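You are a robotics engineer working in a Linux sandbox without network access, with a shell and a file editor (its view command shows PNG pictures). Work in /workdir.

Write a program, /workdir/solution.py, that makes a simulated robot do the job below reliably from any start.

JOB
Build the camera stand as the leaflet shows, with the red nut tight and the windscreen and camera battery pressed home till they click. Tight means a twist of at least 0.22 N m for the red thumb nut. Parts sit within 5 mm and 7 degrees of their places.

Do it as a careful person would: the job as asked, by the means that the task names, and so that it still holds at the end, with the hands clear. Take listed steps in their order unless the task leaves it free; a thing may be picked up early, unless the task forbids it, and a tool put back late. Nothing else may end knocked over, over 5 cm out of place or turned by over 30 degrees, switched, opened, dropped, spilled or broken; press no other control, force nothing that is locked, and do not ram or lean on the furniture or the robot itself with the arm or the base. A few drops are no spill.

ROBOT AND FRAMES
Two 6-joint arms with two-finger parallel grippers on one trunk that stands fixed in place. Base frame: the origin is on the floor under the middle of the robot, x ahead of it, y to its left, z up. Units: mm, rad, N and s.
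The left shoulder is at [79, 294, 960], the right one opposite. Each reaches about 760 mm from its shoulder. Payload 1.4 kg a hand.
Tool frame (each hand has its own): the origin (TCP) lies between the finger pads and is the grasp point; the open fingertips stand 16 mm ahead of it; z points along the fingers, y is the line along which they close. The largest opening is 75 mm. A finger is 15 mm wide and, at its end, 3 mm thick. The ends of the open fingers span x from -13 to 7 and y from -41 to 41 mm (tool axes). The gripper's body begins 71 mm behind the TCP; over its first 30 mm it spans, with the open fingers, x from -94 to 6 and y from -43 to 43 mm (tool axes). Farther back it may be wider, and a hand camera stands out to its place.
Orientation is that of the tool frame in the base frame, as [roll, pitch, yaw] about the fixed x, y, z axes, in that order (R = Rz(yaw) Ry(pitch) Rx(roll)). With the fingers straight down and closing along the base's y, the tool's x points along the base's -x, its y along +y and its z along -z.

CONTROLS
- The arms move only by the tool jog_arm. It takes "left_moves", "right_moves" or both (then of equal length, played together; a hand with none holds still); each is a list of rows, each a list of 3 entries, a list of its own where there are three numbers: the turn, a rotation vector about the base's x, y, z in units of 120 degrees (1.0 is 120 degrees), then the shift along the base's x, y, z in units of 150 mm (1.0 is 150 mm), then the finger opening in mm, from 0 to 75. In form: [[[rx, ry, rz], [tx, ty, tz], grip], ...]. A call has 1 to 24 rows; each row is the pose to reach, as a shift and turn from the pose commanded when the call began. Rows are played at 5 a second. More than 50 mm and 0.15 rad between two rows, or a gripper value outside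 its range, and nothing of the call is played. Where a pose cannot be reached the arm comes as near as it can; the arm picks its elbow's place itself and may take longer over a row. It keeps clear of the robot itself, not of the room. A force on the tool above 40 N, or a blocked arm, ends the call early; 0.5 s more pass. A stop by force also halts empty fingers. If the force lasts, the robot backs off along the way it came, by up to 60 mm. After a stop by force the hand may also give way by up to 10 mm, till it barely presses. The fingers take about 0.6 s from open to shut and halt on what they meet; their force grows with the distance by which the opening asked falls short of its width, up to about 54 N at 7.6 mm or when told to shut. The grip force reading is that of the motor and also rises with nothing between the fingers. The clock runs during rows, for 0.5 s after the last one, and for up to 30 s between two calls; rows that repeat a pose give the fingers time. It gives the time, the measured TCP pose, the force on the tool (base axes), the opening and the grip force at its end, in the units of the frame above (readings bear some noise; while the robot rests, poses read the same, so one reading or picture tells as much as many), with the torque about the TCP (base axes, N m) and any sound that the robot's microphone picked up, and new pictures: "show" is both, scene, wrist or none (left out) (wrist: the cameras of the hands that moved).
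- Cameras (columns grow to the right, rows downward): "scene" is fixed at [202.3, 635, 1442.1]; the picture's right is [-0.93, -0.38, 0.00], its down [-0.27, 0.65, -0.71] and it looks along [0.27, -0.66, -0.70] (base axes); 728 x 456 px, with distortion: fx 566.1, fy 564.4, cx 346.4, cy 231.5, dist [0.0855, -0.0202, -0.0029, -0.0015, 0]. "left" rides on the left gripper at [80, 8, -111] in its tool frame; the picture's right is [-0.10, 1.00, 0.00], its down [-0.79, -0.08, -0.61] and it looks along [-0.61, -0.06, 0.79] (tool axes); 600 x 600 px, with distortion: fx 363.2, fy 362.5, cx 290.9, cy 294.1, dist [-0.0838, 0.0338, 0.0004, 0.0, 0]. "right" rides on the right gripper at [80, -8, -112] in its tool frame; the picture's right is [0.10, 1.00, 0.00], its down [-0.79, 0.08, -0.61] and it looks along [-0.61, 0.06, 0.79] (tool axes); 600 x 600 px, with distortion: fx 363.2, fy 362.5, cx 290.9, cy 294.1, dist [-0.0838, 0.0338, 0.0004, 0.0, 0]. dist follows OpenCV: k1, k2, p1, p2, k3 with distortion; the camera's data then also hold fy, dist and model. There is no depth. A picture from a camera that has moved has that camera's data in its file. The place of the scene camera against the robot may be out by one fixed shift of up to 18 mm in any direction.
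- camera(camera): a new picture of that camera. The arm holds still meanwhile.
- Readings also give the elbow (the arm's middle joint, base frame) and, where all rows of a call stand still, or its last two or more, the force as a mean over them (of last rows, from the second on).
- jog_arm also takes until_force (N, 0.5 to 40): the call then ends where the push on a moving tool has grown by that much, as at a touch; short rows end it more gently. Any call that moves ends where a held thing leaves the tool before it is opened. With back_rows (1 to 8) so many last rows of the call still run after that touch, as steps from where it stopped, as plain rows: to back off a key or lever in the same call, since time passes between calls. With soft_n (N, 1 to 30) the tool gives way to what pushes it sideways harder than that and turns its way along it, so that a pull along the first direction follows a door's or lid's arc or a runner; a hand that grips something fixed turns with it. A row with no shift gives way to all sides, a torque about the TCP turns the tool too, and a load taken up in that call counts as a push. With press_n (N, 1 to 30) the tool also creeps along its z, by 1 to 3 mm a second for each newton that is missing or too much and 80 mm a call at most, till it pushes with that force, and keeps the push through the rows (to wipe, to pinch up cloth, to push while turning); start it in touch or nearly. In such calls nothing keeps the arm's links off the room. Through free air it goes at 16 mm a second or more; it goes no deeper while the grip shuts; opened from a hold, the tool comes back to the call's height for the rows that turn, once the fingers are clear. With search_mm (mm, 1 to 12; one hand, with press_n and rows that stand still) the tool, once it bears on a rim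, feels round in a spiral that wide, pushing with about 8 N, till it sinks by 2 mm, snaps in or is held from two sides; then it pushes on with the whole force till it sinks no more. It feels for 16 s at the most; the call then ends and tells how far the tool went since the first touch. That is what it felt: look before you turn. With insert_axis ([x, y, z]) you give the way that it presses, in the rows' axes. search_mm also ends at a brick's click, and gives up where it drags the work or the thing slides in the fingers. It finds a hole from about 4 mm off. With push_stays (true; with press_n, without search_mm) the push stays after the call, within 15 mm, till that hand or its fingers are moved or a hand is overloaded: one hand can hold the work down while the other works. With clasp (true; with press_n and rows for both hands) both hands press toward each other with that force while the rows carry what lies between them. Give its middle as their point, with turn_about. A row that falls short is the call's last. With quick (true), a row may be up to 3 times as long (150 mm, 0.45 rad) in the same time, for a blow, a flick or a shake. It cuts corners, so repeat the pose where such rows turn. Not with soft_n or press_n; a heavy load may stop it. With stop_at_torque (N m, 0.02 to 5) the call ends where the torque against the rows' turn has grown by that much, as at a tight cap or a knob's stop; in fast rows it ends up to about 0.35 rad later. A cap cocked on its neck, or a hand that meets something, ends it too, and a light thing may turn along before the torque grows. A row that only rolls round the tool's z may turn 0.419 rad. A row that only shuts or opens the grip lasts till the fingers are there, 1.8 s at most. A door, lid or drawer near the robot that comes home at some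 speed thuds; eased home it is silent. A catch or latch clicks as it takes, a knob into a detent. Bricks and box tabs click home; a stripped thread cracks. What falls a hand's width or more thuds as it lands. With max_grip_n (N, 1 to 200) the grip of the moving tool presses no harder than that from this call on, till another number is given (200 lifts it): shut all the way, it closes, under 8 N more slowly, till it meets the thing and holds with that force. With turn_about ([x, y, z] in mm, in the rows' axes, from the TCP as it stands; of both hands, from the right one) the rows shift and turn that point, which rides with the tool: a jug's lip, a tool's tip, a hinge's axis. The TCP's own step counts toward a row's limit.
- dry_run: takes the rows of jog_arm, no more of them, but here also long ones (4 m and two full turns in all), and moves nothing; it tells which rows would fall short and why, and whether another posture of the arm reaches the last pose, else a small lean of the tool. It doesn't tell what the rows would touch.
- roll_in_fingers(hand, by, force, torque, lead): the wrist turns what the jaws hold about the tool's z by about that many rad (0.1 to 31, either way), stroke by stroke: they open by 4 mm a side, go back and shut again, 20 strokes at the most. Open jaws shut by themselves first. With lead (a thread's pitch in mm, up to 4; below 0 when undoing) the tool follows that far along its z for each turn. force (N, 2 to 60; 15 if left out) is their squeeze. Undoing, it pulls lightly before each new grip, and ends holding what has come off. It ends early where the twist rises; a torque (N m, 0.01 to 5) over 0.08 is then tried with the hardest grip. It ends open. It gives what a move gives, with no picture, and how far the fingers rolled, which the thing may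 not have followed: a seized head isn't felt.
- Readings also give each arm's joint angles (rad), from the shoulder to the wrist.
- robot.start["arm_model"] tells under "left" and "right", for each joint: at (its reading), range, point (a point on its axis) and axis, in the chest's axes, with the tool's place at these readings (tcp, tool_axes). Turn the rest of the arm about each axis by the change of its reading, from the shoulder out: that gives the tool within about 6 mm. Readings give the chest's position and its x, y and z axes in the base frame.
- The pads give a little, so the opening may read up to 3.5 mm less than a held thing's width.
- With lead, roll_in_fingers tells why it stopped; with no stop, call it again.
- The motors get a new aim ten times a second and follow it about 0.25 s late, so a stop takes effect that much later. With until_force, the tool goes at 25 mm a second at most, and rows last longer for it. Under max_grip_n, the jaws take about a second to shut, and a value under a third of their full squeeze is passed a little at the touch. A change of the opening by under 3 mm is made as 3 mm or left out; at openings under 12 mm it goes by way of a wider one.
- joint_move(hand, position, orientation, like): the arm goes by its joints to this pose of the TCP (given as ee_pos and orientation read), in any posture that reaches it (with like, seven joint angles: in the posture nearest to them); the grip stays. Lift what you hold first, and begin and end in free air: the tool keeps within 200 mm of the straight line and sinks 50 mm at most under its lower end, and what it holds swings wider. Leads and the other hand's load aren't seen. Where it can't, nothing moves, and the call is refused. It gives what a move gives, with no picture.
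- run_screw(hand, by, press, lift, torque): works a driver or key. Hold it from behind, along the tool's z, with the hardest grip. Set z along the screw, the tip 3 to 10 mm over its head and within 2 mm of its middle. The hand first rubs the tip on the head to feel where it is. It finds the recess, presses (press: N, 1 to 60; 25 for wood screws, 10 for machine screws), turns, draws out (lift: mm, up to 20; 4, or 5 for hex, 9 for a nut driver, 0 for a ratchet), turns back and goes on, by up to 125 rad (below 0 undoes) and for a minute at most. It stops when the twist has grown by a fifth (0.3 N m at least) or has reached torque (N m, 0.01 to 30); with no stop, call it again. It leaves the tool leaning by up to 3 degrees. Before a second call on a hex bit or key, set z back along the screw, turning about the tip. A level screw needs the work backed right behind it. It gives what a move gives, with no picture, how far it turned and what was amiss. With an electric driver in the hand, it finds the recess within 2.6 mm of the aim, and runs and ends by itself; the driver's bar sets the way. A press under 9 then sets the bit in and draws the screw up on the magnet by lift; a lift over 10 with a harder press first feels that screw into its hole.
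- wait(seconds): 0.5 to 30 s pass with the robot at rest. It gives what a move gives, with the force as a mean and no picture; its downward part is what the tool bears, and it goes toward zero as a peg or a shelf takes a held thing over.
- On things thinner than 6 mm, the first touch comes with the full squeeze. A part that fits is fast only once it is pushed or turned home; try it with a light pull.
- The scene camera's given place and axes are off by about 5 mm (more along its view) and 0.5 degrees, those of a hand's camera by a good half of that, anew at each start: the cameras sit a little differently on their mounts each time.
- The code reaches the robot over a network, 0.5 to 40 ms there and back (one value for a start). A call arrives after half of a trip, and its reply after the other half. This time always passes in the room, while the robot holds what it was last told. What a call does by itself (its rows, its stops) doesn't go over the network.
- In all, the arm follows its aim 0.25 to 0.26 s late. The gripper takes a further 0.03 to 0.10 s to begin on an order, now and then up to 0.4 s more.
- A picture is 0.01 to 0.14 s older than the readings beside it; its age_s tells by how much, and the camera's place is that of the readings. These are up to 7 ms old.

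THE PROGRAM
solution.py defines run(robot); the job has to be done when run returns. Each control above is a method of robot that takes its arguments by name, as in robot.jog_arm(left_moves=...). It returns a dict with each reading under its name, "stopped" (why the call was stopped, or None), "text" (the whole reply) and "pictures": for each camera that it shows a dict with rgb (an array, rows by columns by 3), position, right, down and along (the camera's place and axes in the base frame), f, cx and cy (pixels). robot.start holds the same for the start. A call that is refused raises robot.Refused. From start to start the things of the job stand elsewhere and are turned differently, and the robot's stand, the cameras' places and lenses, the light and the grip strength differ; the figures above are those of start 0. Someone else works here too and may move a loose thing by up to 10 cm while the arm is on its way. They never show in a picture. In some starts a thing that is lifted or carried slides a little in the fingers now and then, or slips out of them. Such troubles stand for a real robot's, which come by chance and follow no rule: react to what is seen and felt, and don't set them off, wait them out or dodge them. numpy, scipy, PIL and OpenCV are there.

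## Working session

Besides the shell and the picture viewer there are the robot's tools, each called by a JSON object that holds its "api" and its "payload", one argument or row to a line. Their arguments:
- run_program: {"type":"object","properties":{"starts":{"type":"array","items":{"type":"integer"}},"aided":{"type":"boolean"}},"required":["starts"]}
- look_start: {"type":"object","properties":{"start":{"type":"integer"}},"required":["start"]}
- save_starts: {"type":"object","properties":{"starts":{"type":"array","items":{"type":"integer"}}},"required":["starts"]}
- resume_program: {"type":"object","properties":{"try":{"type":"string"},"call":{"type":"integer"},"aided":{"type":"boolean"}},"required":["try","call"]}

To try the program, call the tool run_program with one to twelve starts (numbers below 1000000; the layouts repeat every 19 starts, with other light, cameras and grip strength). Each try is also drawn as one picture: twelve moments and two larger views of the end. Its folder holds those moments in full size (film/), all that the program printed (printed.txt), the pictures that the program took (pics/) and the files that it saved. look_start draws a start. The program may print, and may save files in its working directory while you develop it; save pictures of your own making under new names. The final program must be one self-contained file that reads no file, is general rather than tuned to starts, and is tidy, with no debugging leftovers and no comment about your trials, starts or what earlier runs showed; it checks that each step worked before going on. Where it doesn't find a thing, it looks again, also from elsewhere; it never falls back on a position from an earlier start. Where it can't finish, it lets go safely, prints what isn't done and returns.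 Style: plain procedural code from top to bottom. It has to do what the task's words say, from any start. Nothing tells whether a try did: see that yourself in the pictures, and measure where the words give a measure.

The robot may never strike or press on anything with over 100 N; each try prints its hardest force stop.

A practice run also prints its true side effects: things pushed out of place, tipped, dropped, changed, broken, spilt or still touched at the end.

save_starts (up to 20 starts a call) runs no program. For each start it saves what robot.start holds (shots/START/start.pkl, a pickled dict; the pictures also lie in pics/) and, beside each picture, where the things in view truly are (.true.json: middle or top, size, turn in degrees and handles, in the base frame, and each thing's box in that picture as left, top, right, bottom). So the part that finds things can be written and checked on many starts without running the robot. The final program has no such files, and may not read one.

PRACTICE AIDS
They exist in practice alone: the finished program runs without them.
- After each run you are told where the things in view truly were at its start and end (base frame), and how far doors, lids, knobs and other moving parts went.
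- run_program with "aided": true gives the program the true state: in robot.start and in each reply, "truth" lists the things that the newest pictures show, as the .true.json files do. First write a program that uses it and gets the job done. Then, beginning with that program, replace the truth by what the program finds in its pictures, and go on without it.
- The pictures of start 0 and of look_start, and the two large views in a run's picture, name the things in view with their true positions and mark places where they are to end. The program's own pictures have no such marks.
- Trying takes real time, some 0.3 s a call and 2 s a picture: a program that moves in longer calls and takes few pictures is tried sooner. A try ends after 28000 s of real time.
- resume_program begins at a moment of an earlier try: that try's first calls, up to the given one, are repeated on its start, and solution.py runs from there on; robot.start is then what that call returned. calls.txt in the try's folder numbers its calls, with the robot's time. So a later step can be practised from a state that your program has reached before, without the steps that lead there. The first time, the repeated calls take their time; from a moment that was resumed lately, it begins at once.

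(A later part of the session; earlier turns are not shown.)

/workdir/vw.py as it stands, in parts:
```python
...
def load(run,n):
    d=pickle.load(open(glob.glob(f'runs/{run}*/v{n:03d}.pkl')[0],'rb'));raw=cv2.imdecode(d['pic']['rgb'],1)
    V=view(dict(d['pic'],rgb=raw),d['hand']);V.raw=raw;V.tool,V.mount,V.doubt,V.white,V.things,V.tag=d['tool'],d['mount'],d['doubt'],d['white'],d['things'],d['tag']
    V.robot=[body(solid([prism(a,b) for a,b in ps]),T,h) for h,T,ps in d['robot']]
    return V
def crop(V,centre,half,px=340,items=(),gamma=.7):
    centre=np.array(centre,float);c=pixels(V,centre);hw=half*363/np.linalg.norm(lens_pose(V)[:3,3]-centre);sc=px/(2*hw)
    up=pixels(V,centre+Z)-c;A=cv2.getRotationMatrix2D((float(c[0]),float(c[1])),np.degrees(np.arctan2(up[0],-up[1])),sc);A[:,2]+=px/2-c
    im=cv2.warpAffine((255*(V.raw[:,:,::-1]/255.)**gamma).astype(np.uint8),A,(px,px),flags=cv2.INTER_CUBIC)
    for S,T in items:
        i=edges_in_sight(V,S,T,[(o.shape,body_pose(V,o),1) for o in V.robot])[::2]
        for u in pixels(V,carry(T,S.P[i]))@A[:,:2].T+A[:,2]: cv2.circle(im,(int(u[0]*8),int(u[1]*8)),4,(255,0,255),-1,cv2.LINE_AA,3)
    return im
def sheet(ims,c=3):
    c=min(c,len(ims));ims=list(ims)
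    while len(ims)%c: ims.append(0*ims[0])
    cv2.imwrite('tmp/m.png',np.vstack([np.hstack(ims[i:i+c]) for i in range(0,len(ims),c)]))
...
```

```bash
cd /workdir; p(){ echo == $1; sed -n "/TEST DROP $2/,\$p" runs/032_start$1/log.txt | grep -v "STATE\|lean\|make_sure" | cut -c1-${4:-175} | head -$3; }; p 101 diff 24; p 110 diff 22; p 107 post 12 330; p 103 camera 12; p 104 post 5; p 111 diff 5
```

```text
== 101
[65 181s] TEST DROP diffuser [  87.1 -117.4  131.1]
[66 182s]    > jog_arm left {} F [3.7, -4.5, -0.4] T [0.01, 0.01, 0.03] w 75.0 0.0 | ['heard: thud']
[67 187s] TROUBLE mount:2369 mount:2219 bring_home:2123 put_in:1994 travel:951 play:2407 play:2291 play:829 Trouble('the diffuser slipped out of the left hand')
[71 192s] hunt diffuser
[75 203s]   look_at v019 right [  86.9 -116.8   50. ] kit 0.84
[75 203s]   adopt diffuser [ 131.8 -149.    17.7] up [-0.8  0.  -0.6] 0.83 0.86 219 [192, 171, 61]
[77 208s]   look_at v020 right [ 133.8 -152.7   20.3] kit 0.81
[77 208s]   adopt diffuser [ 132.5 -148.9   15.4] up [-0.8  0.  -0.5] 0.89 0.88 438 [344]
[77 208s] take diffuser right w55.0 slant[13. -0. 15.]-0 p[ 133.5 -172.8   35. ] tilt42 az93 grasp [-3.3  0.  56.3] [ 0.3  0.  -1. ]
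[79 221s] o021 r kit0.70 (-0.0 0.5 0.2|-0.2 -0.1 -0.2) diffuser 0.95/87 (-0.0 0.2 -0.1|0.0 0.7 1.0)
[84 230s]    > jog_arm right {} F [0.3, -0.2, -2.4] T [0.05, 0.02, -0.01] w 38.1 0.1 | ['stopped in row 3 (right hand): the held thing left the tool; the commanded pose is now
[84 230s] TROUBLE mount:2369 mount:2219 bring_home:2119 pick_up:1810 glide:863 play:2408 play:2291 play:829 Trouble('the diffuser slipped out of the right hand')
[88 234s] hunt diffuser
[90 239s]   look_at v022 right [ 142.  -148.4   30.2] kit 0.79
[90 239s]   adopt diffuser [ 136.3 -144.7    8.3] up [-1.   0.  -0.1] 0.96 0.93 198 [224, 166]
[92 245s]   look_at v023 right [ 137.7 -149.3    9.1] kit 0.78
[92 245s]   adopt diffuser [ 137.2 -143.3    3.5] up [-1.  -0.  -0.1] 0.89 0.92 342 [332]
[92 245s] TROUBLE mount:2369 mount:2219 bring_home:2119 pick_up:1806 choose_pick:1668 Trouble('no grasp leads the diffuser to its place')
[94 250s] hunt diffuser
[96 253s]   look_at v024 right [ 137.2 -143.3    3.5] kit 0.79
[96 253s]   adopt diffuser [ 137.3 -143.5    3.4] up [-1.  -0.  -0.1] 0.99 0.95 182 [222]
[99 261s]   look_at v025 right [ 138.8 -148.2    3.8] kit 0.89
[99 261s]   adopt diffuser [ 137.7 -143.     2.5] up [-1. -0. -0.] 0.99 0.89 269 [329]
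[99 261s] TROUBLE mount:2369 mount:2219 bring_home:2119 pick_up:1806 choose_pick:1668 Trouble('no grasp leads the diffuser to its place')
== 110
[65 168s] TEST DROP diffuser [  63.4 -178.2  114.1]
[71 178s] o024 r kit0.85 (-0.4 1.1 0.4|0.2 -0.0 0.1) l kit0.81 (-0.6 -0.5 0.6|0.0 -0.1 -0.1) lamp 0.91/646 (-0.3 -0.0 -0.0|-0.0 0.1 -0.0) diffuser 0.55/227 (-0.3 -0.1 -0.4|0.2
[71 178s] TROUBLE mount:2369 mount:2219 bring_home:2123 put_in:1997 line_up:1914 misfit:2328 misfit:1904 Trouble('the diffuser does not show in the right hand')
[75 184s] o025 r kit0.92 (0.0 0.2 0.4|0.1 -0.0 0.0) diffuser 0.17/75 (-0.0 -0.1 0.1|-0.2 -0.3 -0.2)
[76 184s] o026 r kit0.92 (-0.0 0.0 0.1|0.0 0.0 0.0) diffuser 0.62/32 (0.5 -0.2 0.2|-0.4 3.0 -0.7)
[76 184s] TROUBLE mount:2369 mount:2219 bring_home:2124 regrasp:1872 Trouble('no regrasp leads the diffuser to its place')
[78 216s] TROUBLE get_clear:2174 glide:862 reading_at:856 Trouble("a pose is out of the right arm's reach")
[79 216s] o027 r kit0.92 (0.3 -0.4 -0.2|-0.0 0.0 -0.0) diffuser 0.74/23 (0.0 -0.0 -0.1|-0.1 -0.1 0.1)
[80 216s] o028 r kit0.92 (0.2 -0.3 -0.1|-0.0 -0.0 -0.0) diffuser 0.62/32 (0.1 -0.0 -0.4|-0.2 -0.4 0.2)
[80 216s] TROUBLE mount:2369 mount:2219 bring_home:2124 regrasp:1872 Trouble('no regrasp leads the diffuser to its place')
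[82 248s] TROUBLE get_clear:2174 glide:862 reading_at:856 Trouble("a pose is out of the right arm's reach")
[83 248s] o029 r kit0.97 (0.1 -0.1 0.0|-0.0 -0.0 -0.0) diffuser 0.62/32 (0.0 -0.0 -0.0|-0.1 0.2 0.0)
[83 248s] TROUBLE mount:2369 mount:2219 bring_home:2124 regrasp:1872 Trouble('no regrasp leads the diffuser to its place')
[85 280s] TROUBLE get_clear:2174 glide:862 reading_at:856 Trouble("a pose is out of the right arm's reach")
[86 280s] o030 r kit0.92 (0.5 -0.6 -0.2|-0.0 -0.0 -0.1) diffuser 0.62/32 (0.1 0.0 -0.1|-0.0 -0.1 0.1)
[86 280s] TROUBLE mount:2369 mount:2219 bring_home:2124 regrasp:1872 Trouble('no regrasp leads the diffuser to its place')
[88 311s] TROUBLE get_clear:2174 glide:862 reading_at:856 Trouble("a pose is out of the right arm's reach")
[89 311s] o031 r kit0.91 (0.3 -0.4 -0.2|-0.0 -0.0 -0.0) diffuser 0.59/34 (0.0 0.0 -0.1|-0.0 -0.1 0.1)
[89 311s] hand_over p[-68.5 -40.1 160. ] tilt60 az121
[93 328s] o032 r kit0.85 (-1.4 0.9 -1.2|-0.3 -0.2 0.4) diffuser 0.74/34 (0.1 0.0 -0.1|0.1 -0.1 -0.1)
[93 328s] take diffuser left w55.0 slant[0. 0. 0.]0 p[-86.1 -27.5 153.4] tilt67 az-15 grasp [11.   0.   0.7] [-0.9  0.   0.5]
[95 333s] o033 l kit0.86 (-0.0 0.6 0.7|0.1 -0.1 0.1) diffuser 0.46/133 (-4.5 -0.9 0.5|-0.8 -0.5 -0.3)
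== 107
[197 488s] TEST DROP post [ 68.2   8.8 296.9]
[198 490s]    > jog_arm left {} F [-2.1, 2.1, -0.9] T [0.01, 0.1, -0.07] w 49.6 0.1 | ['heard: thud']
[199 491s] TROUBLE mount:2369 mount:2219 bring_home:2123 put_in:1994 travel:951 play:2407 play:2291 play:829 Trouble('the post slipped out of the left hand')
[204 497s] TROUBLE get_clear:2177 back_off:1769 glide:862 reading_at:856 Trouble("a pose is out of the right arm's reach")
[204 497s] hunt post
[206 499s]   look_at v063 left [ 62.3   0.  101. ] kit 0.75
[206 499s]   adopt post [ 33.8 -93.   28.7] up [-1.  -0.1 -0.3] 0.81 0.15 437 [261]
[209 509s]   look_at v064 right [ 31.7 -99.   27.2] kit 0.94
[209 509s]   adopt post [ 32.3 -92.9  29.9] up [-1.  -0.1 -0.3] 0.89 0.06 907 [559]
[209 509s] run:2387 run:2242 attempt:2353 build:2234 <genexpr>:2234 attempt:2353 mount:2369 mount:2219 bring_home:2119 pick_up:1806 choose_pick:1666 with_regrasp:1616 resting_poses:1541 free_spots:1533 _amax:43 ValueError('zero-size array to reduction operation maximum which has no identity')
[209 509s] END real 858 s
== 103
[439 1072s] TEST DROP camera [   2.2 -102.   182.8]
[441 1075s] TROUBLE mount:2369 mount:2219 bring_home:2123 put_in:1994 travel:951 play:2407 play:2291 play:829 Trouble('the camera slipped out of the left hand')
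[445 1080s] hunt camera
[448 1086s]   look_at v119 left [   2. -102.   50.] kit 0.92
[448 1086s]   adopt camera [  -5.4 -147.    21.5] up [0.1 1.  0.1] 0.92 0.79 376 [458, 368, 368]
[450 1093s]   look_at v120 left [  -5.6 -151.4   23.2] kit 0.90
[450 1093s]   adopt camera [  -6.  -146.2   20.3] up [0. 1. 0.] 0.86 0.84 743 [865, 672, 653]
[450 1093s] take camera left w40.0 slant[0. 0. 0.]0 p[  -6.  -163.8   22.8] tilt31 az-89 grasp [ 0.   2.3 46.6] [ 0.  -0.9  0.5]
[450 1093s] TROUBLE mount:2369 mount:2219 bring_home:2119 pick_up:1809 take:1741 travel:943 Trouble('no free way for the left arm')
[452 1100s] hunt camera
[454 1103s]   look_at v121 left [  -6.  -146.2   20.3] kit 0.88
[454 1103s]   adopt camera [  -5.8 -146.9   21.1] up [0. 1. 0.] 0.89 0.77 378 [417]
== 104
[253 692s] TEST DROP post [ 99.6  60.3 229.3]
[254 694s]    > jog_arm left {} F [0.8, -0.9, -3.0] T [0.06, 0.12, -0.06] w 49.6 0.0 | ['heard: thud']
[255 696s] TROUBLE mount:2369 mount:2219 bring_home:2123 put_in:1994 travel:951 play:2407 play:2291 play:829 Trouble('the post slipped out of the left hand')
[259 700s] hunt post
[261 706s]   look_at v078 left [101.6  60.2  50. ] kit 0.82
== 111
[76 184s] TEST DROP diffuser [  55.3 -149.   149. ]
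[77 186s]    > jog_arm right {} F [0.1, -0.2, -0.6] T [-0.03, 0.01, 0.04] w 75.0 0.1 | ['heard: thud']
[78 190s] TROUBLE mount:2369 mount:2219 bring_home:2124 regrasp:1868 hand_over:1832 travel:951 play:2407 play:2291 play:829 Trouble('the diffuser slipped out of the right hand
[82 195s] hunt diffuser
[84 199s]   look_at v025 right [  55.2 -148.6   50. ] kit 0.89
```

```bash
cd /workdir; cat > tmp/q.py <<'E'
import sys;sys.path.insert(0,'/workdir')
from vw import *
sheet([crop(load('032_start101',25),(137,-143,3),80,250),crop(load('032_start110',23),(55,76,130),90,250),crop(load('032_start107',64),(32,-93,30),130,250),crop(load('032_start104',78),(84,58,90),130,250),
crop(load('032_start104',79),(84,58,90),130,250),crop(load('032_start111',25),(57,-141,25),80,250),crop(load('032_start111',26),(57,-141,25),80,250),crop(load('032_start103',120),(-6,-146,20),130,250)],4)
E
python tmp/q.py; sed -n '/STATE lamp /,/DONE lamp/p' runs/032_start103/log.txt | cut -c1-170 | head -48 | tail -34
```

```text
[41 124s] put_in lamp p[59.  54.2 91.2] tilt89 az47
[46 138s] o014 r kit0.81 (-1.7 1.2 0.6|-0.1 -0.1 0.4) l kit0.91 (0.4 1.2 -0.7|-0.2 0.0 0.1) lamp 0.87/743 (-0.0 -0.1 0.1|-0.0 -0.1 -0.1)
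[46 138s] misfit 31.3 (2.7 -1.8 -11.4|1.9 -1.3 -1.2) F [-3.5 -4.4  2.5]
[48 144s] home_in 2 (-0.1 -0.7 -1.7|0.1 0.2 0.0)
[50 144s] o016 r kit0.77 (0.3 0.2 0.1|-0.1 -0.1 0.1) l kit0.88 (0.1 0.4 -0.2|-0.0 0.0 0.0) lamp 0.88/786 (0.0 -0.0 0.0|0.0 -0.0 -0.1)
[50 144s] misfit 31.3 (-0.3 -0.6 -1.7|0.1 0.2 0.1) F [-2.4 -3.2  3. ]
[52 148s]   lean 2 tip [65.  78.1 31.1] F [-7.7 -8.5  6.6]
[53 150s]   lean 4 tip [65.2 77.8 31.2] F [-2.3 -1.5  1.6]
[54 152s]   lean 6 tip [64.2 77.3 29.5] F [0.2 2.2 1.7]
[55 155s]   lean 6 tip [63.6 76.6 26.9] F [-8.4 -7.2  9.2]
[56 156s]   lean 8 tip [64.2 76.9 26.5] F [-13.  -12.6  12.9]
[57 159s]   lean 8 tip [63.4 76.7 24. ] F [-5.9 -5.  10.2]
[59 164s] sink 9 reached 16.4 (0.4 0.7 23.8|1.6 -2.3 -0.5) F [-7.2 -7.1  5.7]
[61 164s] o018 r kit0.71 (-0.4 0.1 0.7|0.1 -0.1 0.0) l kit0.88 (-0.1 -0.6 -0.4|-0.0 -0.0 -0.1) lamp 0.87/760 (-0.0 -0.1 0.0|0.0 -0.2 -0.1)
[61 164s] misfit 0 (-2.9 -2.5 -25.4|-1.5 1.8 0.6) F [-7.2 -7.1  5.7]
[61 164s] TROUBLE mount:2369 mount:2219 bring_home:2123 put_in:2007 Trouble('the lamp slid in the fingers instead of entering its seat')
[61 164s] STATE lamp1 61
[65 169s] o019 r kit0.71 (-0.1 -0.4 -1.9|-0.2 0.1 -0.0) lamp 0.72/335 (0.4 0.1 -0.5|0.1 0.1 -0.0)
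[65 169s] put_in lamp p[59.1 53.9 91.1] tilt90 az46
[70 179s] o021 r kit0.73 (-0.7 0.5 1.1|0.1 -0.1 0.0) l kit0.89 (0.1 -0.1 -0.3|-0.2 -0.0 -0.1) lamp 0.88/861 (-0.0 -0.1 0.1|0.0 -0.0 -0.1)
[70 179s] misfit 31.3 (-1.2 -2.0 -17.7|-0.0 0.4 0.1) F [-4.  -4.3  2.3]
[73 187s] home_in 3 (0.3 0.4 1.4|0.2 -0.2 -0.2)
[75 187s] o023 r kit0.74 (-0.4 0.5 0.2|0.0 -0.0 0.0) l kit0.87 (0.1 -0.2 -0.3|-0.1 0.0 -0.1) lamp 0.86/848 (0.0 -0.0 0.0|0.0 -0.0 -0.0)
[75 187s] misfit 31.3 (0.5 0.1 1.3|0.2 -0.3 -0.1) F [-4.2 -4.5  2.8]
[77 191s]   lean 2 tip [64.1 78.7 31.1] F [-4.9 -5.5  5.3]
[78 193s]   lean 4 tip [62.8 77.7 30.2] F [ 4.   4.8 -1.6]
[79 195s]   lean 4 tip [60.3 76.5 22.2] F [ 0.3 -0.4  3.5]
[80 197s]   lean 4 tip [59.6 77.  14.2] F [-1.5 -2.1  4.6]
[82 201s] sink 7 reached 0.1 (-0.4 1.2 2.4|-0.2 0.5 0.5) F [ 4.8  6.3 -5.1]
[84 201s] o025 r kit0.81 (1.2 -1.0 -0.7|0.0 -0.0 -0.1) l kit0.87 (0.2 -0.4 -0.1|0.0 -0.0 -0.0) lamp 0.88/758 (0.0 -0.0 0.0|0.0 -0.0 -0.0)
[84 201s] misfit 0 (0.7 -1.0 -1.5|0.1 -0.2 -0.4) F [ 4.8  6.3 -5.1]
[84 201s] let_go F [ 4.8  6.3 -5.1] slack (-0.2 -0.8 -2.1|-0.2 0.4 -0.3)
[88 204s] o027 r kit0.81 (1.7 -2.5 -1.1|-0.1 0.1 -0.2) l kit0.91 (0.1 -0.3 -0.2|-0.0 -0.0 -0.0) lamp 0.91/1007 (0.1 -0.0 -0.0|0.0 -0.1 -0.1)
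[88 204s] DONE lamp offset 0.6 mm 0.7 deg
```

View /workdir/tmp/m.png

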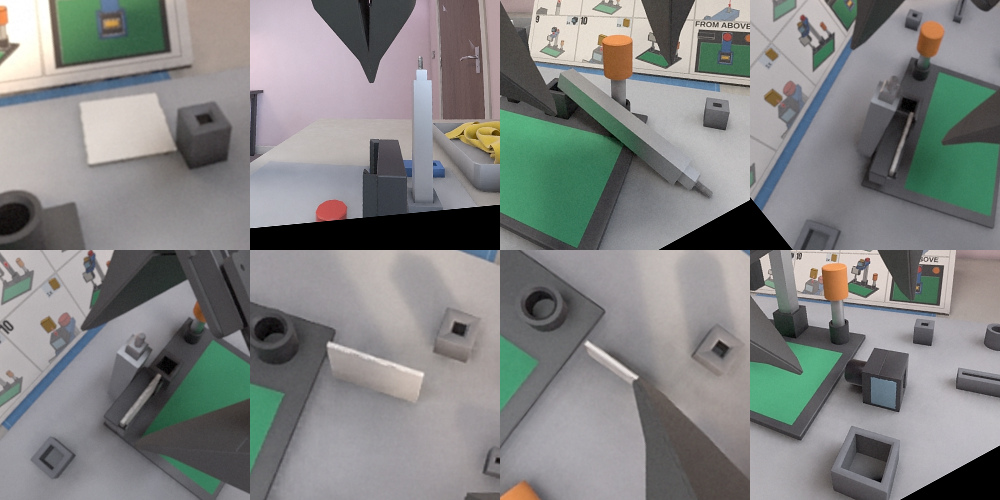

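```bash
cd /workdir; ls; wc -l src/*.py
```

```text
aa.py
ba.py
d1.py
data.py
dev.py
drop.py
e1.py
e2.py
e3.py
ed.py
explib.py
k1.py
k2.py
k3.py
k4.py
k5.py
k6.py
k7.py
kin.py
lay.py
lg
lib.py
mf.py
mk.py
models0.py
mont.py
om.py
p1.py
p2.py
p3.py
pics
r1.py
r2.py
runs
s1.py
shots
solution.py
src
st.py
start0
sv.py
t1.py
t2.py
t3.py
t4.py
t5.py
t6.py
t7.py
tmp
vis.py
vw.py
x1.py
x2.py
x3.py
   230 src/a_geometry.py
   198 src/b_models.py
    58 src/c_arm.py
   152 src/d_vision.py
   105 src/e_hands.py
   216 src/f_motion.py
   160 src/g_looking.py
   302 src/h_finding.py
   249 src/i_grasps.py
   202 src/j_handling.py
   253 src/k_fitting.py
   126 src/z_run.py
  2251 total
```

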